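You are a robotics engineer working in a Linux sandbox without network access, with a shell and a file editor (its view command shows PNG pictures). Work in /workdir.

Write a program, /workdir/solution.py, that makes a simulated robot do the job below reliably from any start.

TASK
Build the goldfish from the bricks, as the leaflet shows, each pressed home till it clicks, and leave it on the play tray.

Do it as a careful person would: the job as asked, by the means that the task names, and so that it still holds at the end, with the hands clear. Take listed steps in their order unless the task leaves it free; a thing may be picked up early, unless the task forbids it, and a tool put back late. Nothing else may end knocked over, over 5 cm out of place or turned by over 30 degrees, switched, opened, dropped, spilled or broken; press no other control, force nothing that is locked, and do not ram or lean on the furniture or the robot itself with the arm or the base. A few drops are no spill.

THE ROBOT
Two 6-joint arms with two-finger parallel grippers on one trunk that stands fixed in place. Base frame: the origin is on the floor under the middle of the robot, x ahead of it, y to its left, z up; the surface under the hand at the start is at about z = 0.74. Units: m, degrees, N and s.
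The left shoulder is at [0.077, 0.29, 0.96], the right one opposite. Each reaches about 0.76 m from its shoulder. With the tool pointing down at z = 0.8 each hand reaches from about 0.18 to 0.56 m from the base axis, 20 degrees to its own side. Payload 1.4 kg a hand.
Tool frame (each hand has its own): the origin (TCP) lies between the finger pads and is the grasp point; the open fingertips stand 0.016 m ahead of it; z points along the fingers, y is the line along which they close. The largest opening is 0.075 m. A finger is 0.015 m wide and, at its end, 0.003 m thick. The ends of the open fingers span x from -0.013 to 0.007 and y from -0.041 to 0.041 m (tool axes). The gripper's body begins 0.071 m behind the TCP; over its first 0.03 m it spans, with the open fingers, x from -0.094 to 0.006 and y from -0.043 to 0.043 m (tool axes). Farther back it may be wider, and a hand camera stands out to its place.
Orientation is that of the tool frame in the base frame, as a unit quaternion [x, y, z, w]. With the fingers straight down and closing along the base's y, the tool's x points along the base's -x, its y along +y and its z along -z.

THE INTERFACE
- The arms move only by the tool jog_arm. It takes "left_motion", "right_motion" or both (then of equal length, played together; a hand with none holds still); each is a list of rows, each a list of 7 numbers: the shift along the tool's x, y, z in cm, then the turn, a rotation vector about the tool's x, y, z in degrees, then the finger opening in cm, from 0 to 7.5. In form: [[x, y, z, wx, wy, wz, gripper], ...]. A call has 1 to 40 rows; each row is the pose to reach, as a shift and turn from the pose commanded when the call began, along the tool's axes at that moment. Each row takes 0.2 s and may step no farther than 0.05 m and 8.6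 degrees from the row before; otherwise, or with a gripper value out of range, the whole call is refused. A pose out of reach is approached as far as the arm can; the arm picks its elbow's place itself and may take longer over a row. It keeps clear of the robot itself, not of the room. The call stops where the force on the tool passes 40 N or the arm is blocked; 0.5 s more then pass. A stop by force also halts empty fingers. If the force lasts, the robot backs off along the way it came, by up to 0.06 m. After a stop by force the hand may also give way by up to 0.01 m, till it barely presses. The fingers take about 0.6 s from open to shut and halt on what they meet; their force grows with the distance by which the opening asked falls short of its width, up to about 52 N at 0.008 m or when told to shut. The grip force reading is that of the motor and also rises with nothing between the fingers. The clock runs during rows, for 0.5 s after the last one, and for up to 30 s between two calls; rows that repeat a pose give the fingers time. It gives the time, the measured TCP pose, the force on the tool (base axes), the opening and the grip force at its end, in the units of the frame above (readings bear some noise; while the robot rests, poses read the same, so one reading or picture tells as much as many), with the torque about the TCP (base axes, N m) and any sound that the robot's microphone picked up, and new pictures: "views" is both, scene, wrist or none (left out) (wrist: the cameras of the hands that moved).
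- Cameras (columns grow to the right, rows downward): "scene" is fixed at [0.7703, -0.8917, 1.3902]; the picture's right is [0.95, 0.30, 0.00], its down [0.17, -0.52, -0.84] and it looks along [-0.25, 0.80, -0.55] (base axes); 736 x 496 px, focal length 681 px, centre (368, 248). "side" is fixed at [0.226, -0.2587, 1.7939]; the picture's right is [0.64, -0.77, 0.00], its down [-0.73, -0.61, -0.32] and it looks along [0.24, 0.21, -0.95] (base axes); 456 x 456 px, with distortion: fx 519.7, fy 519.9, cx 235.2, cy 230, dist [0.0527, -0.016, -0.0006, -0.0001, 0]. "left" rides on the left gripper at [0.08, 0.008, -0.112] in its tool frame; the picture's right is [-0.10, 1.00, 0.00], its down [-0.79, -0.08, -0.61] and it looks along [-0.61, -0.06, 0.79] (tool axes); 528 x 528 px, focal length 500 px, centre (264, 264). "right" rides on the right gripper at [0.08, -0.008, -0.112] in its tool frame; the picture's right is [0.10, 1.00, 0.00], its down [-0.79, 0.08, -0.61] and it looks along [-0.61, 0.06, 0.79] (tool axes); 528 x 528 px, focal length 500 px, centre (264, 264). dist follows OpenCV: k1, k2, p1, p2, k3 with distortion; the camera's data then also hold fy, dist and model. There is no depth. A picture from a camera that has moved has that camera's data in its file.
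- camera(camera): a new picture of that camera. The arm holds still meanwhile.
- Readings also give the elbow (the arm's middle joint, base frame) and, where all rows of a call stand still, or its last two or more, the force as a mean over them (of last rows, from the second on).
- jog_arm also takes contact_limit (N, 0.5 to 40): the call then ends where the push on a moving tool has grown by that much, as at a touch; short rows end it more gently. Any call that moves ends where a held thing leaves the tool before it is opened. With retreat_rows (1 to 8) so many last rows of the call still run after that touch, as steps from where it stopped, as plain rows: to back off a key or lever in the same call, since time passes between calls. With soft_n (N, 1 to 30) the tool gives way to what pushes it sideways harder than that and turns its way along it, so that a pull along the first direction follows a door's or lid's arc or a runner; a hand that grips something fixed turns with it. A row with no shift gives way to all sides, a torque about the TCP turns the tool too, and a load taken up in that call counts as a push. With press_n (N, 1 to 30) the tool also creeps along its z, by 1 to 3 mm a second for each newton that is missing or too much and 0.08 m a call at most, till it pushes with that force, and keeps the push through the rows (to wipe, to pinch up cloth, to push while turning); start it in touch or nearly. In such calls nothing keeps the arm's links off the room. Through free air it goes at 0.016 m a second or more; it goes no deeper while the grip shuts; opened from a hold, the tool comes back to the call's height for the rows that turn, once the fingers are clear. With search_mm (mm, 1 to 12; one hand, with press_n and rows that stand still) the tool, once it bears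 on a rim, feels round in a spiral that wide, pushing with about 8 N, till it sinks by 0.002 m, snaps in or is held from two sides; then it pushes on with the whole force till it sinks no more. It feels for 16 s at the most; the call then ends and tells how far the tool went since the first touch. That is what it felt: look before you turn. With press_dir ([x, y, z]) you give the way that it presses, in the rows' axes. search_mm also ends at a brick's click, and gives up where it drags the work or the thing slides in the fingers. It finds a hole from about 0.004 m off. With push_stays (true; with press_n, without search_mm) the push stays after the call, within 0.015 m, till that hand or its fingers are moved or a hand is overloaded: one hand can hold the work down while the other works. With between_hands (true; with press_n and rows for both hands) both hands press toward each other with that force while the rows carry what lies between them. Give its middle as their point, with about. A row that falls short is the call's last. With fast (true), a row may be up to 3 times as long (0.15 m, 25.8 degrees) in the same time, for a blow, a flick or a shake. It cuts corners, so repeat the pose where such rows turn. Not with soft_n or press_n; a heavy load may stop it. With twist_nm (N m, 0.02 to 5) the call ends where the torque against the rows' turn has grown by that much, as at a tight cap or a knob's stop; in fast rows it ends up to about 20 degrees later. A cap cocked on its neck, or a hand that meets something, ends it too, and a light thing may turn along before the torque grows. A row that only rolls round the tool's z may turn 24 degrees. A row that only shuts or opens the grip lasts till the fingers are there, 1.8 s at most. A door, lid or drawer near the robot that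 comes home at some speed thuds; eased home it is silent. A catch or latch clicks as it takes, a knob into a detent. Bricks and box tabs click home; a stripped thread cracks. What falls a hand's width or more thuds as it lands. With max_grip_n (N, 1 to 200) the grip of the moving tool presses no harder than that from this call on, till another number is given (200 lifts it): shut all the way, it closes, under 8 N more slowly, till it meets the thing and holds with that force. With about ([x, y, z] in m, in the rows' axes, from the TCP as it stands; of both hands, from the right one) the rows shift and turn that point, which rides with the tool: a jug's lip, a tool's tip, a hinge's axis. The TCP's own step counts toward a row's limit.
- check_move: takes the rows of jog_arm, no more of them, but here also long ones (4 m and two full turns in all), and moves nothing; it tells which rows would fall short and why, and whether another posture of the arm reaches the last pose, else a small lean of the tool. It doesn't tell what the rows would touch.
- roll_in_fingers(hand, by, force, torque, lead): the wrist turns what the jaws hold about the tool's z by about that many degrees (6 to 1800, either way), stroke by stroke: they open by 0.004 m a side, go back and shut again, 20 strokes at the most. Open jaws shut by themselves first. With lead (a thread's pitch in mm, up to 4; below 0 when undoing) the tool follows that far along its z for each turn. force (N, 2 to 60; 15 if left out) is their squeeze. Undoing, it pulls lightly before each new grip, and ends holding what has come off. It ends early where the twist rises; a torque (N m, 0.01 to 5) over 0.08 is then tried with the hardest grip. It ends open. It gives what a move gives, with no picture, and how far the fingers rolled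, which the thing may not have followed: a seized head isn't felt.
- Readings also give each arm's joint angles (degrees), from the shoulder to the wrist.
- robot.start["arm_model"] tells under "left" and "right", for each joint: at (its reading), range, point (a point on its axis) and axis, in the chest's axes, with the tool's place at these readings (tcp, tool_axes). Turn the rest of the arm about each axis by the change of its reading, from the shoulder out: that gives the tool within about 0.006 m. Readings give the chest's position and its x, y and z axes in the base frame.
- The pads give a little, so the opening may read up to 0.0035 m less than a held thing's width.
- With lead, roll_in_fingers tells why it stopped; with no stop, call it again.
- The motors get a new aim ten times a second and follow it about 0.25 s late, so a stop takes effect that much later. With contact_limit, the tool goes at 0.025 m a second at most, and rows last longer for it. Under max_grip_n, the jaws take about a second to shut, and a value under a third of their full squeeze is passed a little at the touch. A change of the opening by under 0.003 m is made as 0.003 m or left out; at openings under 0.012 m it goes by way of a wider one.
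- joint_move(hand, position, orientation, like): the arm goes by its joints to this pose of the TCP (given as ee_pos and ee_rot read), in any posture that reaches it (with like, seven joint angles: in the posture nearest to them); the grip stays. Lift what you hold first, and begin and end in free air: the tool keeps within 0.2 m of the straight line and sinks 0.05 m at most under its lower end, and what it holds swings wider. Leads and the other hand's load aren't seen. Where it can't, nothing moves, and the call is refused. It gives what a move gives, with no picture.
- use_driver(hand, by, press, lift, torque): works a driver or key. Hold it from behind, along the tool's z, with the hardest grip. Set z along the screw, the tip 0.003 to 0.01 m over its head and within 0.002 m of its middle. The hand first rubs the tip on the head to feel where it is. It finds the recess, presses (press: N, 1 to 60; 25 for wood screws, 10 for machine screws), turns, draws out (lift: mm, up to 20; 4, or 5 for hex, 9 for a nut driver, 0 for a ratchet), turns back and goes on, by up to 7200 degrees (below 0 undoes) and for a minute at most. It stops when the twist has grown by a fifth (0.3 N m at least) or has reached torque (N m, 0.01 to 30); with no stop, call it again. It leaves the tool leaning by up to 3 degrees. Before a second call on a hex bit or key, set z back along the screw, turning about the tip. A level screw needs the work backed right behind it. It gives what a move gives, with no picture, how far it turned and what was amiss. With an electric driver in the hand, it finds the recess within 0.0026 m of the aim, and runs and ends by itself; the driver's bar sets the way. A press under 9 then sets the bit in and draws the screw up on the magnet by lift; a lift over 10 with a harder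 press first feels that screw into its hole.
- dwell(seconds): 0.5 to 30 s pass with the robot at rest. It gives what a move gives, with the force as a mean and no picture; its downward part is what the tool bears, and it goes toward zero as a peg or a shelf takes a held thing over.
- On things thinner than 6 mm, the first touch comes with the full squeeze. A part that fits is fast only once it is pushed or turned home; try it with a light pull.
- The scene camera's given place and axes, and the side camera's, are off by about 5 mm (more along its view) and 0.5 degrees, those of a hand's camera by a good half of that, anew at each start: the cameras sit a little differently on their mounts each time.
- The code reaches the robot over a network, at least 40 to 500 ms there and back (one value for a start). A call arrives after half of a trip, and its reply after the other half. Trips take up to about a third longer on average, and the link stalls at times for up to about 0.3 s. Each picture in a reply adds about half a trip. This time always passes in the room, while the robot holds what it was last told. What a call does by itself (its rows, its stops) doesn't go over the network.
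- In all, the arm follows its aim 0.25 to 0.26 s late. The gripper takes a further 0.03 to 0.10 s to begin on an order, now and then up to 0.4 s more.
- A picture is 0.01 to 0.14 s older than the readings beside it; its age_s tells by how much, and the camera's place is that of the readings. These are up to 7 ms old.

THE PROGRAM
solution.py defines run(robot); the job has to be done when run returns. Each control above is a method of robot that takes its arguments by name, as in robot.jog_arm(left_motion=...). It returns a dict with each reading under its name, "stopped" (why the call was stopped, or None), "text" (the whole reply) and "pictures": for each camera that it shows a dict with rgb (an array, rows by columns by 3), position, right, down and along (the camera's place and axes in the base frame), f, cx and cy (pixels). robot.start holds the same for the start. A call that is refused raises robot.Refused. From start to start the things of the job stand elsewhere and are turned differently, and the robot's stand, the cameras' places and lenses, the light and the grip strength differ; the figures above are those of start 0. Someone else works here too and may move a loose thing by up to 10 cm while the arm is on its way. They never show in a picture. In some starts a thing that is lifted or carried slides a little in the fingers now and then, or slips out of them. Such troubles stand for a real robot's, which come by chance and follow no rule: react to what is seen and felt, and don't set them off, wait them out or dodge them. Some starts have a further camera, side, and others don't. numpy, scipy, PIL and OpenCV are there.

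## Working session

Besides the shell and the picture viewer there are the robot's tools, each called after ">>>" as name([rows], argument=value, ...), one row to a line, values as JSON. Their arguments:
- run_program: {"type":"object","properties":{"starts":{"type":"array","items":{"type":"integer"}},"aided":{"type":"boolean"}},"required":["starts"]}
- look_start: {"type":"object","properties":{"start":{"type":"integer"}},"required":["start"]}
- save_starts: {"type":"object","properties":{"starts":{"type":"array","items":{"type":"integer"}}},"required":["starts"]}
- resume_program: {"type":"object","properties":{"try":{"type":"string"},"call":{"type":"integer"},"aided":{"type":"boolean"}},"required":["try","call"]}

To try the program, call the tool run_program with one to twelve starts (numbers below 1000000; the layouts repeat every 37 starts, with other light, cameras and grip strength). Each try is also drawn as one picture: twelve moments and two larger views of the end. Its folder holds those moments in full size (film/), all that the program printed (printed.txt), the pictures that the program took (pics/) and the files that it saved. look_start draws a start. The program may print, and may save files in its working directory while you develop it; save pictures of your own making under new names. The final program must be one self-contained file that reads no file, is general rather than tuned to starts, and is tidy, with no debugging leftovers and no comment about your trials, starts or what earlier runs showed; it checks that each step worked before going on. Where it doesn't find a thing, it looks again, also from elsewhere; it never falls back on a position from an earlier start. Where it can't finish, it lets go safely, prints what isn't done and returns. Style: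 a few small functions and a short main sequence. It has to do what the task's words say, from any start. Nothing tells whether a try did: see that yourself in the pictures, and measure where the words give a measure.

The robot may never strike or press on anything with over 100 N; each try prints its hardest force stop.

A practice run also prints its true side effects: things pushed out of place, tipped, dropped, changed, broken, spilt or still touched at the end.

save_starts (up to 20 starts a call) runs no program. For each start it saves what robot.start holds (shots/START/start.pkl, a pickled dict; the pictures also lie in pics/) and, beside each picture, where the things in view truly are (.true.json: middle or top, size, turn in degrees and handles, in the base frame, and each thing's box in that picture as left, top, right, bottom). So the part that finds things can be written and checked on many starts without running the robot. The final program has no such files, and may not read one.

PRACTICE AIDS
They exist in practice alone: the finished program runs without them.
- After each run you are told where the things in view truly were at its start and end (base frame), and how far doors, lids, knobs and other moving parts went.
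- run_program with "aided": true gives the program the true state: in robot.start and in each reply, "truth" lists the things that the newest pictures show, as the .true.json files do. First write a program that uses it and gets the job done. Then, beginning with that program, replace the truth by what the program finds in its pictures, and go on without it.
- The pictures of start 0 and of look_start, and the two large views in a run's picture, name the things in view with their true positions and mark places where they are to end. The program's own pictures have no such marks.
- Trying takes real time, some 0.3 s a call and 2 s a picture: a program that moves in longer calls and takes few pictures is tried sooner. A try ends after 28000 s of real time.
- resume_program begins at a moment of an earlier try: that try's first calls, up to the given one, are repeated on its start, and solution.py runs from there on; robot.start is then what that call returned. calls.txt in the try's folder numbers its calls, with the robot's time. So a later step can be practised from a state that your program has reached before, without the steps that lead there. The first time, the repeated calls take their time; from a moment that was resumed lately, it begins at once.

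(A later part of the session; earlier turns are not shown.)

```bash
cd /workdir && ls && wc -l src/* && cat build.sh && cat src/a_geom.py
```

```text
build.sh
dev
pics
runs
shots
solution.py
src
start0
  203 src/a_geom.py
  195 src/b2_find.py
  174 src/b_vision.py
  221 src/c_arm.py
  234 src/d_plan.py
   64 src/e_scene.py
  181 src/f_job.py
  163 src/g_handle.py
  187 src/h_seat.py
  100 src/z_main.py
 1722 total
#!/bin/sh
# usage: build.sh [extra dev files]   -> solution.py ; dev/solution.py is the plain build for offline tests
cd /workdir; cat src/a_geom.py src/b_vision.py src/b2_find.py src/c_arm.py $(ls src/[d-z]*.py 2>/dev/null) > dev/solution.py; cat dev/solution.py "$@" > solution.py
"""Builds the brick goldfish on the blue base plate with two soft arms and their hand cameras."""
from contextlib import suppress
from functools import cache
from itertools import permutations, product

import cv2
import numpy as np
from numpy.linalg import inv, norm
from scipy.spatial.transform import Rotation

# ---------------------------------------------------------------- frames

UP = np.array([0.0, 0.0, 1.0])


def frame(rot=np.eye(3), pos=(0, 0, 0)):
    pose = np.eye(4)
    pose[:3, :3], pose[:3, 3] = rot, pos
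    return pose


def turn(axes, degrees):
    return Rotation.from_euler(axes, degrees, degrees=True).as_matrix()


def flat(x, y, z, yaw=0.0):
    return frame(turn('z', yaw), (x, y, z))


def twist(step):
    return frame(Rotation.from_rotvec(step[3:]).as_matrix(), step[:3])


def untwist(pose):
    return np.r_[pose[:3, 3], Rotation.from_matrix(pose[:3, :3]).as_rotvec()]


def apply(pose, points):
    return points @ pose[:3, :3].T + pose[:3, 3]


def raised(pose, height):
    return flat(0, 0, height) @ pose


def yaw_of(pose):
    return np.degrees(np.arctan2(pose[1, 0], pose[0, 0]))


def lean_of(pose):
    return np.degrees(np.arccos(np.clip(pose[2, 2], -1, 1)))


def unit(vector):
    return vector / norm(vector)


def wrap(angle, period=360.0):
    return (angle + period / 2) % period - period / 2


def segment(a, b, step=0.002):
    """Points on a straight edge, each with the edge's direction."""
    a, b = np.array(a, float), np.array(b, float)
    count = max(int(norm(b - a) / step), 1)
    along = (np.arange(count)[:, None] + 0.5) / count
    return np.hstack([a + along * (b - a), np.tile((b - a) / norm(b - a), (count, 1))])


def circle(x, y, z, radius, count):
    a = (np.arange(count) + 0.5) * 2 * np.pi / count
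    return np.stack([x + radius * np.cos(a), y + radius * np.sin(a), z + 0 * a,
                     -np.sin(a), np.cos(a), 0 * a], 1)


# ---------------------------------------------------------------- bricks

PITCH, PLATE, SEAM, FACETED = 0.016, 0.0064, 0.00025, 0.983
STUD_HEIGHT, STUD_RADIUS, STUD_BORE = 0.004, 0.00468, 0.00288
TRAY_TOP, TRAY_HALF = 0.744, np.array([0.317, 0.137])


class Shape:
    """A kind of brick. Origin: the middle of its underside; a slope runs down toward +x."""

    def __init__(self, colour, length, width, plates, form='box'):
        self.colour, self.length, self.width, self.form = colour, length, width, form
        self.name = f"{colour} {width}x{length} " + {'box': '', 'round': 'round ', 'slope': 'sloped '}[form] \
            + ('plate' if plates == 1 else 'brick')
        a, b, h = length * PITCH / 2 - SEAM, width * PITCH / 2 - SEAM, plates * PLATE
        a, b = (FACETED * a, FACETED * b) if form == 'round' else (a, b)
        self.height, self.extent = h, np.array([a, b, (h + STUD_HEIGHT) / 2])
        self.middle = self.extent * UP
        self.period = 360 if form == 'slope' else 180 if length > width else 90 if length > 1 else 30
        self.studs = np.array([((i - (length - 1) / 2) * PITCH, (j - (width - 1) / 2) * PITCH)
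                               for i in range(1 if form == 'slope' else length) for j in range(width)])
        self.cylinders = np.array([(x, y, STUD_RADIUS, h, h + STUD_HEIGHT) for x, y in self.studs]
                                  + [(0, 0, a, 0, h)] * (form == 'round'))
        edges, planes = [], []
        if form == 'round':
            edges += [circle(0, 0, z, a, 24 * length) for z in (0, h)]
            self.corners = np.vstack(edges)[::3, :3]
        else:
            front = [(a, PLATE), (PITCH - SEAM - a, h)] if form == 'slope' else [(a, h)]
            profile = [(-a, 0), (a, 0), *front, (-a, h)]
            planes += [(0, 1, 0, b), (0, -1, 0, b)]
            for (x0, z0), (x1, z1) in zip(profile, profile[1:] + profile[:1]):
                edges += [segment((x0, y, z0), (x1, y, z1)) for y in (-b, b)]
                edges.append(segment((x0, -b, z0), (x0, b, z0)))
                normal = np.array([z1 - z0, 0, x0 - x1]) / np.hypot(z1 - z0, x0 - x1)
                planes.append((*normal, normal @ (x0, 0, z0)))
            self.corners = np.array([(x, y, z) for x, z in profile for y in (-b, b)])
        for x, y in self.studs:
            edges += [circle(x, y, h + STUD_HEIGHT, STUD_RADIUS, 16), circle(x, y, h, STUD_RADIUS, 16),
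                      circle(x, y, h + STUD_HEIGHT, STUD_BORE, 16)]
        self.edges, self.planes = np.vstack(edges), np.array(planes)

    def outline(self, eye):
        """The fixed edges, and the flanks of the round parts as they show from `eye`."""
        x, y, radius, low, high = self.cylinders.T
        bearing = np.arctan2(eye[1] - y, eye[0] - x)
        spread = np.arccos(np.minimum(radius / np.hypot(eye[0] - x, eye[1] - y), 1))
        edges = [self.edges]
        for a in (bearing - spread, bearing + spread):
            for share in (np.arange(8) + 0.5) / 8:
                keep = (high - low > 0.005) | (int(share * 8) % 4 == 2)
                edges.append(np.stack([x + radius * np.cos(a), y + radius * np.sin(a),
                                       low + share * (high - low), 0 * a, 0 * a, 1 + 0 * a], 1)[keep])
        return np.vstack(edges)

    def hides(self, points, eye, grow):
        """Which of the points this brick, grown by `grow`, covers as seen from `eye`."""
        ray, (x, y, radius, low, high) = eye - points + 1e-9, self.cylinders.T
        dx, dy = points[:, :1] - x, points[:, 1:2] - y
        a, b = ray[:, :1] ** 2 + ray[:, 1:2] ** 2, dx * ray[:, :1] + dy * ray[:, 1:2]
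        root = np.sqrt(np.maximum(b * b - a * (dx * dx + dy * dy - (radius + grow) ** 2), 0))
        below, above = (low - grow - points[:, 2:]) / ray[:, 2:], (high + grow - points[:, 2:]) / ray[:, 2:]
        enter = np.maximum((-b - root) / a, np.minimum(below, above)).clip(0)
        leave = np.minimum((-b + root) / a, np.maximum(below, above)).clip(None, 1)
        hidden = (enter < leave).any(1)
        if len(self.planes):
            rate = ray @ self.planes[:, :3].T
            cross = (self.planes[:, 3] + grow - points @ self.planes[:, :3].T) / rate
            hidden |= np.where(rate < 0, cross, 0).max(1).clip(0) < np.where(rate > 0, cross, 1).min(1).clip(None, 1)
        return hidden

    def touches(self, points, grow):
        """Whether any of the points lies in this brick, grown by `grow`."""
        points = points[(np.abs(points - self.middle) < self.extent + grow).all(1)]
        if not len(points):
            return False
        x, y, radius, low, high = self.cylinders.T
        inside = (np.hypot(points[:, :1] - x, points[:, 1:2] - y) < radius + grow) \
            & (points[:, 2:] > low - grow) & (points[:, 2:] < high + grow)
        return inside.any() or (len(self.planes) > 0
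                                and (points @ self.planes[:, :3].T < self.planes[:, 3] + grow).all(1).any())


def squared(pose):
    """The pose without its lean, if that is slight."""
    return flat(*pose[:3, 3], yaw_of(pose)) if lean_of(pose) < 5 else pose


def on_table(pose):
    return flat(*pose[:2, 3], TRAY_TOP, yaw_of(pose))


def spins(shape, pose):
    """All poses in which the brick looks the same."""
    return np.array([pose @ flat(0, 0, 0, yaw) for yaw in range(0, 360, shape.period)])


BASE = Shape('blue', 10, 6, 1)
ORANGE_SLOPE = Shape('orange', 2, 2, 3, 'slope')
EYE = Shape('black', 1, 1, 3, 'round')


def seat(column, level, yaw=0.0, row=3.0):
    """A place on the base plate: the brick's middle in studs from the corner, its underside in plates."""
    return flat((column - 5) * PITCH, (row - 3) * PITCH, (level + 1) * PLATE, yaw)


LEAFLET = [
    (Shape('green', 2, 2, 3, 'round'), seat(2, 0)),
    (Shape('light blue', 3, 2, 3), seat(5.5, 0)),
    (Shape('green', 2, 2, 1, 'round'), seat(2, 3)),
    (Shape('white', 4, 2, 1), seat(5, 3)),
    (Shape('orange', 4, 2, 3), seat(3, 4)),
    (Shape('orange', 3, 2, 3), seat(6.5, 4)),
    (Shape('yellow', 4, 2, 1), seat(5, 7, 90)),
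    (Shape('orange', 4, 2, 1), seat(2, 7)),
    (Shape('orange', 3, 2, 1), seat(7.5, 7)),
    (ORANGE_SLOPE, seat(3, 8, 180)),
    (Shape('orange', 2, 2, 3), seat(5, 8)),
    (Shape('red', 2, 2, 3, 'slope'), seat(1, 8)),
    (Shape('white', 2, 1, 3), seat(6.5, 8, 90)),
    (EYE, seat(7.5, 8, row=2.5)),
    (EYE, seat(7.5, 8, row=3.5)),
    (Shape('red', 3, 2, 3, 'slope'), seat(4.5, 11, 180)),
    (ORANGE_SLOPE, seat(7, 11)),
]
```

```bash
cd /workdir && cat src/d_plan.py
```

```text
# ---------------------------------------------------------------- planning grips

TILTS = (-12, -5, 2, 9, 16, 23, 30, 36, 42)
STEEPEST_FIT = 25


@cache
def hand_points(shut, wide, grow):
    """Points on the gripper's body, its camera and its fingers as they open from `shut` to `wide`."""
    points = []
    for z in np.r_[16:-14:-3, -14:-60:-7] / 1000:
        flare = np.interp(-z, [-0.016, 0.056], [-0.0066, -0.067])
        thick = np.interp(-z, [-0.016, 0.0114, 0.03, 0.056], [0.0026, 0.0075, 0.0147, 0.03])
        points += [(x, side * y, z) for x in np.linspace(flare - grow, 0.006 + grow, 5)
                   for y in np.linspace(shut / 2 - 0.001, wide / 2 + thick + grow, 3) for side in (1, -1)]
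    body = np.mgrid[-0.1:0.014:7j, -0.06:0.06:7j, -0.1:-0.058:2j]
    camera = np.mgrid[0.066:0.112:4j, -0.028:0.028:4j, -0.144:-0.1:4j]
    wrist = np.mgrid[-0.12:0.03:2j, -0.075:0.075:2j, -0.18:0:1j]
    return np.vstack([points, *(grid.reshape(3, -1).T for grid in (body, camera, wrist))])


def clear_of(parts, points, grow=0.0):
    return not any(shape.touches(apply(inv(pose), points), grow) for shape, pose in parts)


class Grip:
    """A way to hold something: the tool's pose in the thing's axes, and how awkward that is."""

    def __init__(self, yaw, tilt, tip, width, cost, play=0.007, above=0.0):
        self.tilt, self.width, self.wide = tilt, width, min(width + 2 * play, WIDEST)
        self.tip = np.array(tip) + 0.006 * abs(np.sin(np.radians(tilt))) * UP
        self.pose = frame(pointing(yaw, tilt), self.tip) @ flat(0, 0, -FINGERTIP)
        self.approach, self.by_stud = raised(self.pose, above), above < 0
        self.cost = cost + min((tilt - 6) ** 2 / 400, abs(tilt - 6) / 10)


@cache
def grips(shape):
    """The ways to take an upright brick by its sides; an eye may be taken by its stud, too."""
    found = []
    for yaw in range(0, 360, 30 if shape.form == 'round' else 90):
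        length, width = 2 * shape.extent[:2][::-1 if yaw % 180 else 1]
        by_lip = shape.form == 'slope' and yaw % 180
        heights = {0.0012: 0} if shape.height == PLATE or by_lip else {0.007: 0, 0.011: 0.3}
        for tilt, height, shift in product(TILTS, heights, (0, -0.008, 0.008) if length > 0.04 else (0,)):
            tip = turn('z', yaw) @ (shift, 0, height)
            found.append(Grip(yaw, tilt, tip, width, heights[height] + 0.4 * (width > 0.04) + 2 * bool(by_lip)))
        if shape is EYE:
            found += [Grip(yaw, tilt, (0, 0, shape.height + 0.0002), 2 * STUD_RADIUS, 1.5 + abs(tilt) / 10, 0.009, -0.002)
                      for tilt in TILTS if abs(tilt) < 20]
    return found


@cache
def odd_grips(shape):
    """The ways to take a brick by its sides from any direction."""
    found = []
    for yaw, tilt in product(range(0, 360, 15 if shape.form == 'round' else 90), range(-176, 180, 8)):
        length, width = 2 * shape.extent[:2][::-1 if yaw % 180 else 1]
        height = PLATE if shape.form == 'slope' and yaw % 180 else shape.height
        way = pointing(yaw, tilt)[:, 2]
        inside = min(length / max(norm(way[:2]), 0.01), height / max(abs(way[2]), 0.01)) / 2
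        found += [Grip(yaw, tilt, (height / 2 - 0.006 * norm(way[:2])) * UP + (deep - inside) * way, width, cost, 0.005)
                  for deep, cost in ((0.006, 1.5), (0.012, 0))]
    return found


class Step:
    """One brick of the leaflet: the studs that take it, the ways off its neighbours and the grips that fit there."""

    def __init__(self, shape, place, earlier):
        self.shape, self.place = shape, place
        self.near = near = [(shape, inv(self.place) @ place) for shape, place in alone(BASE) + earlier]
        studs = np.vstack([apply(place, np.insert(shape.studs, 2, shape.height, 1)) for shape, place in near])
        self.studs = studs[(np.abs(studs) < (*self.shape.extent[:2], 0.001)).all(1)]
        self.centre = self.studs.mean(0)
        flanks = self.shape.edges[:, :3] * (1, 1, 0) + PLATE / 2 * UP
        ways = np.array([(1, 0, 0), (-1, 0, 0), (0, 1, 0), (0, -1, 0)])
        level = [(shape, place) for shape, place in near if abs(place[2, 3]) < 0.001]
        self.ways = ways[[not clear_of(level, flanks - 0.002 * way) for way in ways]]
        self.grips = [grip for grip in grips(self.shape)
                      if grip.tilt < STEEPEST_FIT and self.suits(grip.pose, grip.width, 0.001)]
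        self.tools = np.array([grip.pose for grip in self.grips])
        self.costs = np.array([grip.cost + 60 * norm((grip.tip - self.centre)[:2])
                               + 2 * (not grip.by_stud and not self.suits(grip.pose, grip.width, 0.002))
                               for grip in self.grips])

    def suits(self, tool, width, grow=0.0):
        """Whether the hand, at this pose in the brick's axes or a little lower, keeps off what is built already."""
        return clear_of(self.near, apply(raised(tool, -grow * (width > 0.01)), hand_points(width, width + 0.004, grow)))


def strain(arm, tools):
    """How awkward it is for an arm to work at each tool pose and a little above it; infinite if it can't."""
    tools = arm.as_read(tools)
    spare = np.minimum(leeway(arm.hand, tools), leeway(arm.hand, raised(tools, 0.025)) + 0.3)
    return np.interp(spare, [0.45, 1, 1.6], [7, 1, 0], left=np.inf)


def cheapest(costs):
    """The indices of the finite costs, the lowest first."""
    order = np.argsort(costs, axis=None)[:np.isfinite(costs).sum()]
    return zip(*np.unravel_index(order, np.shape(costs)))


def seat_costs(arm, step, base):
    """By grip, the cost of fitting a brick. Into a corner it has to be drawn along the plane of the arm."""
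    seat = base @ step.place
    slants = step.ways @ seat[:3, :3].T @ arm.swing(seat)[:, 0]
    return strain(arm, seat @ step.tools) + step.costs + 15 * min(slants.max(initial=0), -slants.min(initial=0))


def direct_costs(scene, step, pose):
    """By arm, spin and grip: the cost of taking a brick from `pose` to its seat without changing the grip."""
    sources = spins(step.shape, pose)[:, None] @ step.tools
    seats = np.array([seat_costs(arm, step, scene.base) for arm in scene.arms])
    seats[seats > seats.min() + 3.5] = np.inf
    return np.array([strain(arm, sources) + seat for arm, seat in zip(scene.arms, seats)])


def direct_route(scene, step, brick, pose):
    """Arm, grip and source pose for fitting the brick in one go if it lay at `pose`, or None."""
    for hand, spin, number in cheapest(direct_costs(scene, step, pose)):
        grip, source = step.grips[number], spins(step.shape, pose)[spin]
        if scene.room_for(grip, source, brick) and scene.room_for(grip, scene.base @ step.place, brick, model=False):
            return scene.arms[hand], grip, source
    return None


def ferry_route(scene, brick, options, target):
    """Arm, grip and source pose for moving a loose brick to the target, or None."""
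    tools, costs = np.array([grip.pose for grip in options]), np.array([grip.cost for grip in options])
    sources = spins(brick.shape, brick.pose)
    costs = [strain(arm, sources[:, None] @ tools) + strain(arm, target @ tools) + costs for arm in scene.arms]
    for hand, spin, number in cheapest(np.array(costs)):
        if scene.room_for(options[number], sources[spin], brick) and scene.room_for(options[number], target, brick):
            return scene.arms[hand], options[number], sources[spin]
    return None


def detour(scene, step, brick):
    """A route to a free spot from which the brick can be fitted in one go, and the pose for it there, if any."""
    stops = [flat(*spot, TRAY_TOP, yaw_of(scene.base) + yaw) for spot in scene.free_spots(brick)
             for yaw in range(0, brick.shape.period, 30)]
    options = [grip for grip in grips(brick.shape) if norm(grip.tip[:2]) < 0.001 and not grip.by_stud]
    tools, costs = np.array([grip.pose for grip in options]), np.array([grip.cost for grip in options])
    fetch = [strain(arm, spins(brick.shape, brick.pose)[:, None] @ tools).min(0) + costs for arm in scene.arms]
    totals = [min((cost + strain(arm, stop @ tools)).min() for arm, cost in zip(scene.arms, fetch))
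              + direct_costs(scene, step, stop).min() + norm((stop - brick.pose)[:2, 3]) for stop in stops]
    for number, in cheapest(np.array(totals)):
        route = ferry_route(scene, brick, options, stops[number])
        if route and direct_route(scene, step, brick, stops[number]):
            return route, stops[number]
    return None, None


def rescue_route(scene, brick):
    """Arm, grip and source pose for picking up a brick that lies awkwardly, from as near its top as possible."""
    options = odd_grips(brick.shape)
    tools, costs = brick.pose @ np.array([grip.pose for grip in options]), np.array([grip.cost for grip in options])
    costs += np.where(tools[:, 2, 2] < -np.cos(np.radians(max(TILTS) + 1)), 0, np.inf)
    for hand, number in cheapest(np.array([strain(arm, tools) + costs for arm in scene.arms])):
        if scene.room_for(options[number], brick.pose, brick):
            return scene.arms[hand], options[number], brick.pose
    raise Trouble(f"the {brick.shape.name} can't be gripped where it lies")


def parking_place(scene, arm):
    """A free pose on the tray at which the arm can set its brick down, as upright as its grip allows."""
    load, tool, here = arm.load, inv(arm.load.pose), arm.tool()[:2, 3]
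    tilt = np.degrees(np.arctan2(-tool[2, 0], -tool[2, 2]))
    lean = frame(tool[:3, :3] @ turn('y', tilt - np.clip(tilt, -36, max(TILTS))) @ tool[:3, :3].T)
    lean = flat(*-apply(lean, load.shape.middle)[:2], -apply(lean, load.shape.edges[:, :3])[:, 2].min()) @ lean
    stops = np.array([flat(*spot, TRAY_TOP, yaw) @ lean for spot in scene.free_spots(load) for yaw in range(0, 360, 15)])
    for number, in cheapest(strain(arm, stops @ tool) + 10 * norm(stops[:, :2, 3] - here, axis=1)):
        points = apply(stops[number] @ tool, hand_points(arm.width(), arm.width() + 0.014, 0.002))
        if scene.clear(points + 0.004 * UP):
            return stops[number]
    raise Trouble(f"there is no room to set the {load.shape.name} down")


def tamping_route(scene, step):
    """Arm and grip for pressing with the fingertips on a brick that is built in, or None if it is covered."""
    studs = step.shape.studs
    top = np.r_[step.centre[:2].clip(studs.min(0), studs.max(0)), step.shape.height + STUD_HEIGHT + 0.001]
    options = [Grip(yaw, tilt, apply(step.place, top), 0.0, 0, 0.0023, 0.005)
               for yaw in range(0, 360, 30) for tilt in TILTS[1:6]]
    tools, costs = np.array([grip.pose for grip in options]), np.array([grip.cost for grip in options])
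    for hand, number in cheapest(np.array([strain(arm, scene.base @ tools) + costs
                                           + 3 * norm((arm.tool() - scene.base)[:3, 3]) for arm in scene.arms])):
        if scene.room_for(options[number], scene.base):
            return scene.arms[hand], options[number]
    return None


@cache
def plate_grips():
    """The ways to take the base plate by a short run of its studs."""
    found = []
    for yaw, tilt, (x, y) in product(range(0, 360, 90), TILTS[1:7], BASE.studs):
        if (np.abs((x, y)) + np.abs(turn('z', yaw)[:2, 1]) * PITCH < BASE.extent[:2]).all():
            tip = np.array([x, y, PLATE + 0.0004]) + turn('z', yaw) @ (0.004 * np.clip(tilt / 20, -1, 1), 0, 0)
            found.append(Grip(yaw, tilt, tip, 2 * (PITCH + STUD_RADIUS), 15 * np.hypot(x, y) + abs(tilt) / 15, 0.002))
    return found


def plate_route(scene, target):
    """Arm and grip for sliding the base plate to the target, or None."""
    tools, costs = np.array([grip.pose for grip in plate_grips()]), np.array([grip.cost for grip in plate_grips()])
    bricks = [(shape, pose) for shape, pose in scene.things() if shape is not BASE]
    for hand, number in cheapest(np.array([strain(arm, scene.base @ tools) + strain(arm, target @ tools) + costs
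                                           for arm in scene.arms])):
        grip = plate_grips()[number]
        if clear_of(bricks, apply(scene.base @ grip.pose, hand_points(grip.width, grip.wide, 0.004))) \
                and scene.room_for(grip, target, model=False):
            return scene.arms[hand], grip
    return None


def workload(scene, steps):
    """A function that tells how much work the steps would be with the base plate at a given pose."""
    lying = [[brick.pose for brick in scene.loose if brick.shape is step.shape] for step in steps]
    fetch = [[np.min([strain(arm, spins(step.shape, pose)[:, None] @ step.tools).min(0) for pose in poses]
                     + [np.full(len(step.grips), 2.5)], axis=0) + step.costs for step, poses in zip(steps, lying)]
             for arm in scene.arms]
    tools = np.vstack([step.place @ step.tools for step in steps])
    firsts = np.cumsum([0] + [len(step.grips) for step in steps[:-1]])

    def work(base):
        costs = np.minimum(*(np.hstack(cost) + strain(arm, base @ tools) for arm, cost in zip(scene.arms, fetch)))
        return np.minimum.reduceat(costs, firsts).clip(None, 40).sum()
    return work
```

```bash
cd /workdir && cat src/b_vision.py src/b2_find.py
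```

```text
# ---------------------------------------------------------------- fitting outlines to pictures

# A finger's rim in tool axes, y counted outward from its inner face: up the flared side, over the tip, down its back.
FINGER = np.array([(-28.5, 0.5, -10), (-6.6, 0.1, 15.9), (4.8, 0.1, 16), (5.5, 2.6, 16),
                   (5.7, 7.45, -11.4), (6.2, 14.7, -30)]) / 1000
FINGER_ROOT = np.array([(6.5, 30, -56), (-67, 30, -56), (-67, 0, -56), (6.5, 0, -56)]) / 1000
GRIPPER_ROW = 400
LOOSE, HELD = [0.01] * 3 + [0.1] * 3, [0.003] * 3 + [0.04] * 3
ACROSS_SIGHT = [0.003, 0.003, 0.00002, 0.0005, 0.0005, 0.04]


def merit_of(hit):
    return hit[1]


def finger(points, opening, side):
    return (points + (0, opening / 2, 0)) * (1, side, 1)


def camera_pose(picture):
    axes = np.stack([picture['right'], picture['down'], picture['along']], 1)
    return frame(Rotation.from_matrix(axes).as_matrix(), picture['position'])


def sample(image, pixels):
    pixels = pixels.astype(np.float32)
    return cv2.remap(image, pixels[..., 0], pixels[..., 1], cv2.INTER_LINEAR)


class View:
    """A picture with its camera's pose, its colour gradients and the part of it that isn't covered."""

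    def __init__(self, picture, pose=None):
        self.rgb, self.focal = np.ascontiguousarray(picture['rgb']), picture['f']
        self.centre = np.array([picture['cx'], picture['cy']]) - 0.5
        self.pose = camera_pose(picture) if pose is None else pose
        light = cv2.GaussianBlur(np.log(self.rgb.astype(np.float32) + 20), (0, 0), 0.9)
        self.gx, self.gy = cv2.Sobel(light, -1, 1, 0, scale=1 / 8), cv2.Sobel(light, -1, 0, 1, scale=1 / 8)
        self.free = np.zeros(self.rgb.shape[:2], np.uint8)
        self.free[4:-4, 4:-4] = 1
        self.slants = None

    def pixels(self, points):
        """Where points given in the camera's axes show."""
        return points[..., :2] / np.maximum(points[..., 2:], 0.01) * self.focal + self.centre

    def show(self, points):
        return self.pixels(apply(inv(self.pose), points))

    def ray(self, pixel):
        return self.pose[:3, :3] @ np.r_[(pixel - self.centre) / self.focal, 1]

    def grounded(self, pose):
        """The pose moved along the line of sight till it lies flat on the tray."""
        ray = (pose - self.pose)[:3, 3]
        return on_table(frame(pos=ray * (TRAY_TOP - pose[2, 3]) / ray[2]) @ pose)

    def cover_hand(self, mount, opening):
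        self.free[GRIPPER_ROW:] = 0
        for side in (1, -1):
            for piece in (FINGER[:5], np.r_[FINGER[[0, 4, 5]], FINGER_ROOT]):
                corners = self.pixels(apply(inv(mount), finger(piece, opening, side)))
                hull = cv2.convexHull(np.round(corners).astype(np.int32))
                cv2.fillConvexPoly(self.free, hull, 0)
                cv2.polylines(self.free, [hull], True, 0, 7)

    def edge_maps(self):
        """For eight directions, how clearly an edge facing that way runs through each pixel."""
        if self.slants is None:
            maps = []
            for angle in np.arange(8, dtype=np.float32) * np.float32(np.pi / 8):
                c, s = np.cos(angle), np.sin(angle)
                clear = (norm(self.gx * c + self.gy * s, axis=2) - norm(self.gx * s - self.gy * c, axis=2)).clip(0)
                maps.append(np.where(self.free, cv2.GaussianBlur(clear / (clear + 0.03), (0, 0), 1.2), 0.1))
            self.slants = np.array(maps, np.float32)
        return self.slants


def visible_edges(view, parts, pose, others=()):
    """Edge points of the parts, in the axes of `pose`, that neither they nor the others hide."""
    eye, edges = apply(inv(pose), view.pose[:3, 3]), []
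    for shape, place in parts:
        own = shape.outline(apply(inv(place), eye))
        edges.append(np.hstack([apply(place, own[:, :3]), own[:, 3:] @ place[:3, :3].T]))
    edges = np.vstack(edges)
    edges = edges[sample(view.free, view.show(apply(pose, edges[:, :3]))[None])[0] > 0]
    screens = [(shape, inv(place), -0.0002) for shape, place in parts]
    for shape, into, grow in screens + [(shape, inv(place) @ pose, 0.001) for shape, place in others]:
        edges = edges[~shape.hides(apply(into, edges[:, :3]), apply(into, eye), grow)]
    return edges


def project(view, edges, pose):
    into = inv(view.pose) @ pose
    points = apply(into, edges[:, :3])
    pixels = view.pixels(points)
    along = view.pixels(points + 1e-4 * edges[:, 3:] @ into[:3, :3].T) - pixels
    return points, pixels, along[:, ::-1] * (1, -1) / (norm(along, axis=1)[:, None] + 1e-12)


def nearest_edges(view, pixels, normals, spread):
    """How far along each normal the picture has a like edge, and how well that one agrees."""
    offsets = np.arange(-np.ceil(2.5 * spread) - 1, np.ceil(2.5 * spread) + 1.01, 0.5)
    spots = pixels[:, None] + offsets[:, None] * normals[:, None]
    gx, gy = sample(view.gx, spots), sample(view.gy, spots)
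    nx, ny = normals.astype(np.float32).T[:, :, None, None]
    across, along = norm(gx * nx + gy * ny, axis=2), norm(gx * ny - gy * nx, axis=2)
    clear = (across - along).clip(0)[:, 1:-1]
    peak = (across[:, 1:-1] >= across[:, :-2]) & (across[:, 1:-1] > across[:, 2:])
    merit = peak * clear / (clear + 0.05) * np.exp(-0.5 * (offsets[1:-1] / spread) ** 2)
    rows, best = np.arange(len(pixels)), merit.argmax(1)
    a, b, c = (across[rows, best + k] for k in range(3))
    return offsets[best + 1] + 0.25 * np.clip((a - c) / (a - 2 * b + c - 1e-9), -1, 1), merit[rows, best]


def snap(view, edges_at, pose, doubt, prior=None, spreads=(3, 3, 2, 2, 1.5, 1.5, 1, 1, 1, 1)):
    """Pulls a pose onto the picture's edges. `doubt`: how far it may be from the prior (m, rad; own axes)."""
    prior, stiffness = pose if prior is None else prior, np.diag(np.asarray(doubt, float) ** -2)
    for count, spread in enumerate(spreads):
        if count % 4 == 0:
            edges = edges_at(pose)
        if len(edges) < 20:
            return pose, 0.0
        points, pixels, normals = project(view, edges, pose)
        shift, weight = nearest_edges(view, pixels, normals, spread)
        pull = np.c_[normals, -(normals * points[:, :2]).sum(1) / points[:, 2]] * view.focal / points[:, 2:]
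        pull = pull @ view.pose[:3, :3].T @ pose[:3, :3]
        rates = np.c_[pull, np.cross(edges[:, :3], pull)]
        pose = pose @ twist(np.linalg.solve((rates.T * weight) @ rates + stiffness,
                                            (rates.T * weight) @ shift - stiffness @ untwist(inv(prior) @ pose)))
    return pose, float(weight.mean())


def slide(view, edges, pose, reach):
    """The pose shifted across the picture by up to `reach` pixels to where its edges agree best."""
    if len(edges) < 20:
        return pose, 0.0
    points, pixels, normals = project(view, edges[::len(edges) // 700 + 1], pose)
    maps = np.pad(view.edge_maps(), ((0, 0), (reach, reach), (reach, reach)), constant_values=0.1)
    slants = np.round(np.arctan2(normals[:, 1], normals[:, 0]) / np.pi * 8).astype(int) % 8
    size, total = 2 * reach + 1, 0
    for (x, y), slant in zip(np.round(pixels).astype(int).clip(0, np.array(view.free.shape[::-1]) - 1), slants):
        total = total + maps[slant, y:y + size, x:x + size]
    y, x = np.unravel_index(total.argmax(), total.shape)
    shift = view.pose[:3, :2] @ (x - reach, y - reach) * points[:, 2].mean() / view.focal
    return frame(pos=shift) @ pose, float(total[y, x]) / len(pixels)


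def fit(view, parts, pose, doubt, others=(), reach=0, yaws=(0,), depths=(1,)):
    """The pose of a group of bricks near the given one, and how well the picture agrees (0 to 1)."""
    def edges_at(place):
        return visible_edges(view, parts, place, others)

    start = pose
    if reach:
        eye = view.pose[:3, 3]
        guesses = [frame(pos=(pose[:3, 3] - eye) * (depth - 1)) @ pose @ flat(0, 0, 0, yaw)
                   for yaw in yaws for depth in depths]
        start = max((slide(view, edges_at(guess), guess, reach) for guess in guesses), key=merit_of)[0]
    return snap(view, edges_at, start, doubt, prior=pose)


def alone(shape):
    return [(shape, np.eye(4))]


def calibrate(view, tool, opening):
    """The camera's true place on the hand, from where the fingers show in its picture."""
    rims = [finger(FINGER, opening, side) for side in (1, -1)]
    edges = np.vstack([segment(a, b, 0.001) for rim in rims for a, b in zip(rim, rim[1:])])
    guesses = [frame(pos=view.pose[:3, 2] * depth) @ tool for depth in np.arange(-3, 4) * 0.003]
    start = max((slide(view, edges, guess, 30) for guess in guesses), key=merit_of)[0]
    seen, merit = snap(view, lambda _: edges, start, [0.003] * 3 + [0.004] * 3, prior=tool)
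    return inv(seen) @ view.pose, merit


# ---------------------------------------------------------------- finding things

# Range of hue and least saturation, with the tray taken as neutral grey.
HUES = {'red': (-15, 12, 0.4), 'orange': (12, 32, 0.48), 'yellow': (32, 55, 0.58), 'green': (95, 165, 0.25),
        'light blue': (175, 212, 0.2), 'blue': (212, 245, 0.3)}
PATCHY = ('white', 'black')  # Shade or glare makes parts of these look like the tray.
TRAY_CORNERS = np.array([(1, 1, 0), (-1, 1, 0), (-1, -1, 0), (1, -1, 0)]) * (*TRAY_HALF, 0)
HOPS = [flat(i * PITCH, j * PITCH, 0) for i, j in product((0, -1, 1), repeat=2)]


class Brick:
    """A loose brick, with how surely it was recognised."""

    def __init__(self, shape, pose, score=1.0):
        self.shape, self.pose, self.score = shape, pose, score

    def astray(self):
        return lean_of(self.pose) > 10 or self.pose[2, 3] > TRAY_TOP + 0.006


def from_above(view):
    """The picture as a camera straight over the table would show things that lie on it."""
    size, height, focal = np.array([400, 240]), 10.0, 2500.0
    pose = frame(np.array([[0, 1, 0], [1, 0, 0], [0, 0, -1]]), (0.5, 0, TRAY_TOP + height))
    corners = apply(flat(0.5, 0, TRAY_TOP), TRAY_CORNERS)
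    wanted = apply(inv(pose), corners)[:, :2] / height * focal + size / 2 - 0.5
    warp = cv2.getPerspectiveTransform(np.float32(view.show(corners)), np.float32(wanted))
    rgb = cv2.warpPerspective(cv2.GaussianBlur(view.rgb, (0, 0), 0.7), warp, size, borderMode=cv2.BORDER_REPLICATE)
    above = View({'rgb': rgb, 'f': focal, 'cx': size[0] / 2, 'cy': size[1] / 2}, pose)
    above.free = cv2.warpPerspective(view.free, warp, size)
    return above


def find_tray(view):
    """The tray's pose, its y axis pointing away from the robot, and how clearly its rim shows."""
    above = from_above(view)
    rim = np.vstack([segment(a, b, 0.008) for a, b in zip(TRAY_CORNERS, np.roll(TRAY_CORNERS, 1, 0))])
    hits = (slide(above, rim, flat(0.5, 0, TRAY_TOP, yaw), 80) for yaw in np.arange(-150, -30, 1.0))
    return max(hits, key=merit_of)


def silhouette(view, points, grow=0):
    mask, hull = np.zeros_like(view.free), cv2.convexHull(np.round(view.show(points)).astype(np.int32))
    cv2.fillConvexPoly(mask, hull, 1)
    return cv2.polylines(mask, [hull], True, 1, 2 * grow + 1)


def colour_masks(view, tray):
    """For each brick colour, the pixels that have it."""
    rgb = cv2.GaussianBlur(view.rgb, (0, 0), 1)
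    grid = np.mgrid[-0.9:0.9:60j, -0.85:0.85:25j, 0:1].reshape(3, -1).T * (*TRAY_HALF, 0)
    spots = view.show(apply(tray, grid))[None]
    shades = sample(rgb, spots)[sample(view.free, spots) > 0] + 1.0
    shades = shades[shades.max(1) < 1.6 * shades.min(1)]
    grey = np.median(shades, 0) if len(shades) > 10 else np.array([155, 143, 131])
    hue, saturation, value = cv2.split(cv2.cvtColor((rgb / grey).astype(np.float32), cv2.COLOR_RGB2HSV))
    hue = (hue + 60) % 360 - 60
    masks = {name: (low < hue) & (hue <= high) & (saturation > least) for name, (low, high, least) in HUES.items()}
    neutral = ((saturation < 0.2) & (view.free > 0)).astype(np.float32)
    window = (int(30 / max(view.pose[2, 3] - TRAY_TOP, 0.1)),) * 2
    around = cv2.blur(value * neutral, window) / (cv2.blur(neutral, window) + 1e-6)
    masks['white'] = (saturation < 0.17) & (value > 1.17 * around)
    masks['black'] = (saturation < 0.4) & (value < 0.58 * around)
    masks = {name: cv2.morphologyEx(np.uint8(mask) & view.free, cv2.MORPH_OPEN, np.ones((3, 3)))
             for name, mask in masks.items()}
    return {name: cv2.morphologyEx(mask, cv2.MORPH_CLOSE, np.ones((7, 7) if name in PATCHY else (3, 3)))
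            for name, mask in masks.items()}


def overlays(view, blob, shape, rotations, floor=TRAY_TOP, veiled=0):
    """For each rotation, the brick's pose on the floor that covers the blob best, and the share of it explained."""
    left, top, width, height = cv2.boundingRect(blob)
    eye, pad = view.pose[:3, 3], max(width, height, 100) // 2
    field = np.where(blob, 1, (veiled - 1.0) * (0.1 if shape.colour in PATCHY else 1)) * view.free
    field = np.pad(np.float32(field), pad)[top:top + height + 2 * pad, left:left + width + 2 * pad]

    def under(pixel, rotation):
        ray, level = view.ray(pixel), floor + np.abs(rotation[2]) @ shape.extent
        return frame(rotation, eye + ray * (level - eye[2]) / min(ray[2], -0.05) - rotation @ shape.middle)

    middle = np.array([left + width / 2, top + height / 2])
    for rotation in rotations:
        corners = view.show(apply(under(middle, rotation), shape.corners))
        size = np.ceil(np.ptp(corners, axis=0)[::-1]).astype(int) + 1
        if (size <= field.shape).all():
            stamp = np.zeros(size, np.float32)
            cv2.fillConvexPoly(stamp, cv2.convexHull(np.round(corners - corners.min(0)).astype(np.int32)), 1)
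            _, best, _, spot = cv2.minMaxLoc(cv2.matchTemplate(field, stamp, cv2.TM_CCORR))
            yield best / blob.sum(), under(middle + spot + (left - pad, top - pad) - corners.min(0), rotation)


def explain(view, guesses, thorough=False):
    """The likeliest brick, or None, given guesses of how much of a blob a shape explains at a pose."""
    guesses = sorted((guess for guess in guesses if guess[0] > 0.15), key=lambda guess: -guess[0])
    guesses = [(*slide(view, visible_edges(view, alone(shape), pose), pose, 16 if shape.colour in PATCHY else 6),
                share, shape) for share, pose, shape in guesses[:600 if thorough else 48] if share > guesses[0][0] - 0.3]
    bricks = []
    for pose, _, share, shape in sorted(guesses, key=lambda guess: -guess[1] * (guess[2] + 0.5))[:20 if thorough else 6]:
        pose, merit = fit(view, alone(shape), pose, LOOSE if thorough else [0.004] * 3 + [0.015, 0.015, 0.1])
        bricks.append(Brick(shape, pose, merit * (share + 0.5)))
    return max(bricks, key=lambda brick: brick.score, default=None)


def upright(shape):
    return [turn('z', yaw) for yaw in ([0] if shape is EYE else np.arange(0, shape.period, 3 if shape is BASE else 7.5))]


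@cache
def tumbled(shape):
    """Rotations, about 15 degrees apart, for all the ways in which a brick may have come to lie."""
    found = []
    for lean in range(0, 181, 15):
        count = 1 if shape is EYE else max(round(shape.period / 90 * np.ceil(5.9 * np.sin(np.radians(lean % 180)))), 1)
        found += [(yaw, lean, spin * shape.period / count) for yaw in range(0, 360, 12) for spin in range(count)]
    return turn('ZYZ', found)


def blobs_of(view, mask):
    """The patches of a mask that show whole."""
    for contour in cv2.findContours(mask, cv2.RETR_EXTERNAL, cv2.CHAIN_APPROX_SIMPLE)[0]:
        blob = cv2.drawContours(np.zeros_like(mask), [contour], 0, 1, -1)
        if blob.sum() > 60 and (cv2.dilate(blob, np.ones((9, 9))) > view.free).sum() <= 25:
            yield blob


def detect(view, mask, shapes):
    """The bricks of these shapes that a colour's mask shows upright on the table."""
    bricks, blobs = [], list(blobs_of(view, mask))
    while blobs and shapes:
        blob = blobs.pop()
        brick = explain(view, [(*guess, shape) for shape in shapes for guess in overlays(view, blob, shape, upright(shape))])
        if brick and brick.score > 0.52:
            bricks.append(brick)
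            rest = np.uint8(blob > silhouette(view, apply(brick.pose, brick.shape.corners), 4))
            if 0.25 < rest.sum() / blob.sum() < 0.85:
                blobs += blobs_of(view, rest)
    return bricks


def detect_stray(view, mask, shape, things):
    """What a colour's mask shows of a brick that lies any way round, on the table or on the known things."""
    veiled, eye = np.zeros_like(mask), view.pose[:3, 3]
    for other, pose in things:
        outline = silhouette(view, apply(pose, other.edges[:, :3]), 3) * (other is not BASE)
        veiled, mask = veiled | outline, mask & (1 - outline * (other.colour == shape.colour))
    for blob in blobs_of(view, cv2.morphologyEx(mask, cv2.MORPH_OPEN, np.ones((5, 5)))):
        ray = view.ray(cv2.findNonZero(blob).mean((0, 1)))
        way = [eye + ray * (height - eye[2]) / min(ray[2], -0.05) for height in TRAY_TOP + np.arange(0.12, 0.02, -0.018)]
        floors = [point[2] - shape.extent[2] for point in way if not clear_of(things, point[None], 0.018)]
        guesses = [(*guess, shape) for floor in [TRAY_TOP] + floors
                   for guess in overlays(view, blob, shape, tumbled(shape), floor, veiled)]
        brick = explain(view, guesses, thorough=True)
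        if brick and brick.score > 0.56:
            yield brick


def likeness(view, masks, parts, pose, others=()):
    """The share of the picture that has the colour which the parts at this pose give it, less the share that hasn't."""
    votes = np.zeros(view.free.shape, np.int8)
    for shape, place in parts:
        covered = silhouette(view, apply(pose @ place, shape.corners)) > 0
        np.copyto(votes, masks[shape.colour].view(np.int8) * 2 - 1 if shape.colour in HUES else 0, where=covered)
    for shape, place in others:
        votes[silhouette(view, apply(place, shape.edges[:, :3])) > 0] = 0
    return (votes * view.free).mean()


def fit_model(view, masks, parts, guess, others=(), trust=0.7):
    """Like `fit`, for the base plate with its bricks. Edges fit about as well a stud farther on, so colours decide."""
    pose, merit = fit(view, parts, guess, LOOSE, others, 30, (-3, 0, 3))
    for _ in range(6):
        hop = max(HOPS, key=lambda hop: likeness(view, masks, parts, pose @ hop, others)
                  - trust * norm((pose @ hop - guess)[:2, 3]))
        if hop is HOPS[0]:
            break
        pose, merit = fit(view, parts, pose @ hop, LOOSE, others, 6)
    return pose, merit


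def find_model(view, tray, parts, others=()):
    """The pose of the base plate with these bricks on it, anywhere near the tray, and how well the picture agrees."""
    masks = colour_masks(view, tray)
    blue = masks['blue'] & silhouette(view, apply(tray, TRAY_CORNERS * (1.2, 1.4, 1)))
    count, labels = cv2.connectedComponents(cv2.dilate(blue, np.ones((15, 15))))
    sizes = np.bincount(labels[blue > 0], minlength=count)
    if sizes.max() < 300:
        return None, 0.0
    points = cv2.findNonZero(blue & (sizes[labels] > 0.2 * sizes.max()))
    blob = cv2.fillConvexPoly(np.zeros_like(blue), cv2.convexHull(points), 1)
    guesses = sorted(overlays(view, blob, BASE, upright(BASE)), key=lambda guess: -guess[0])[:2]
    hits = [fit_model(view, masks, parts, pose, others, trust=0)
            for _, guess in guesses for pose in spins(BASE, guess)[:len(parts)]]
    return max(hits, key=lambda hit: hit[1] * likeness(view, masks, parts, hit[0], others), default=(None, 0.0))
```

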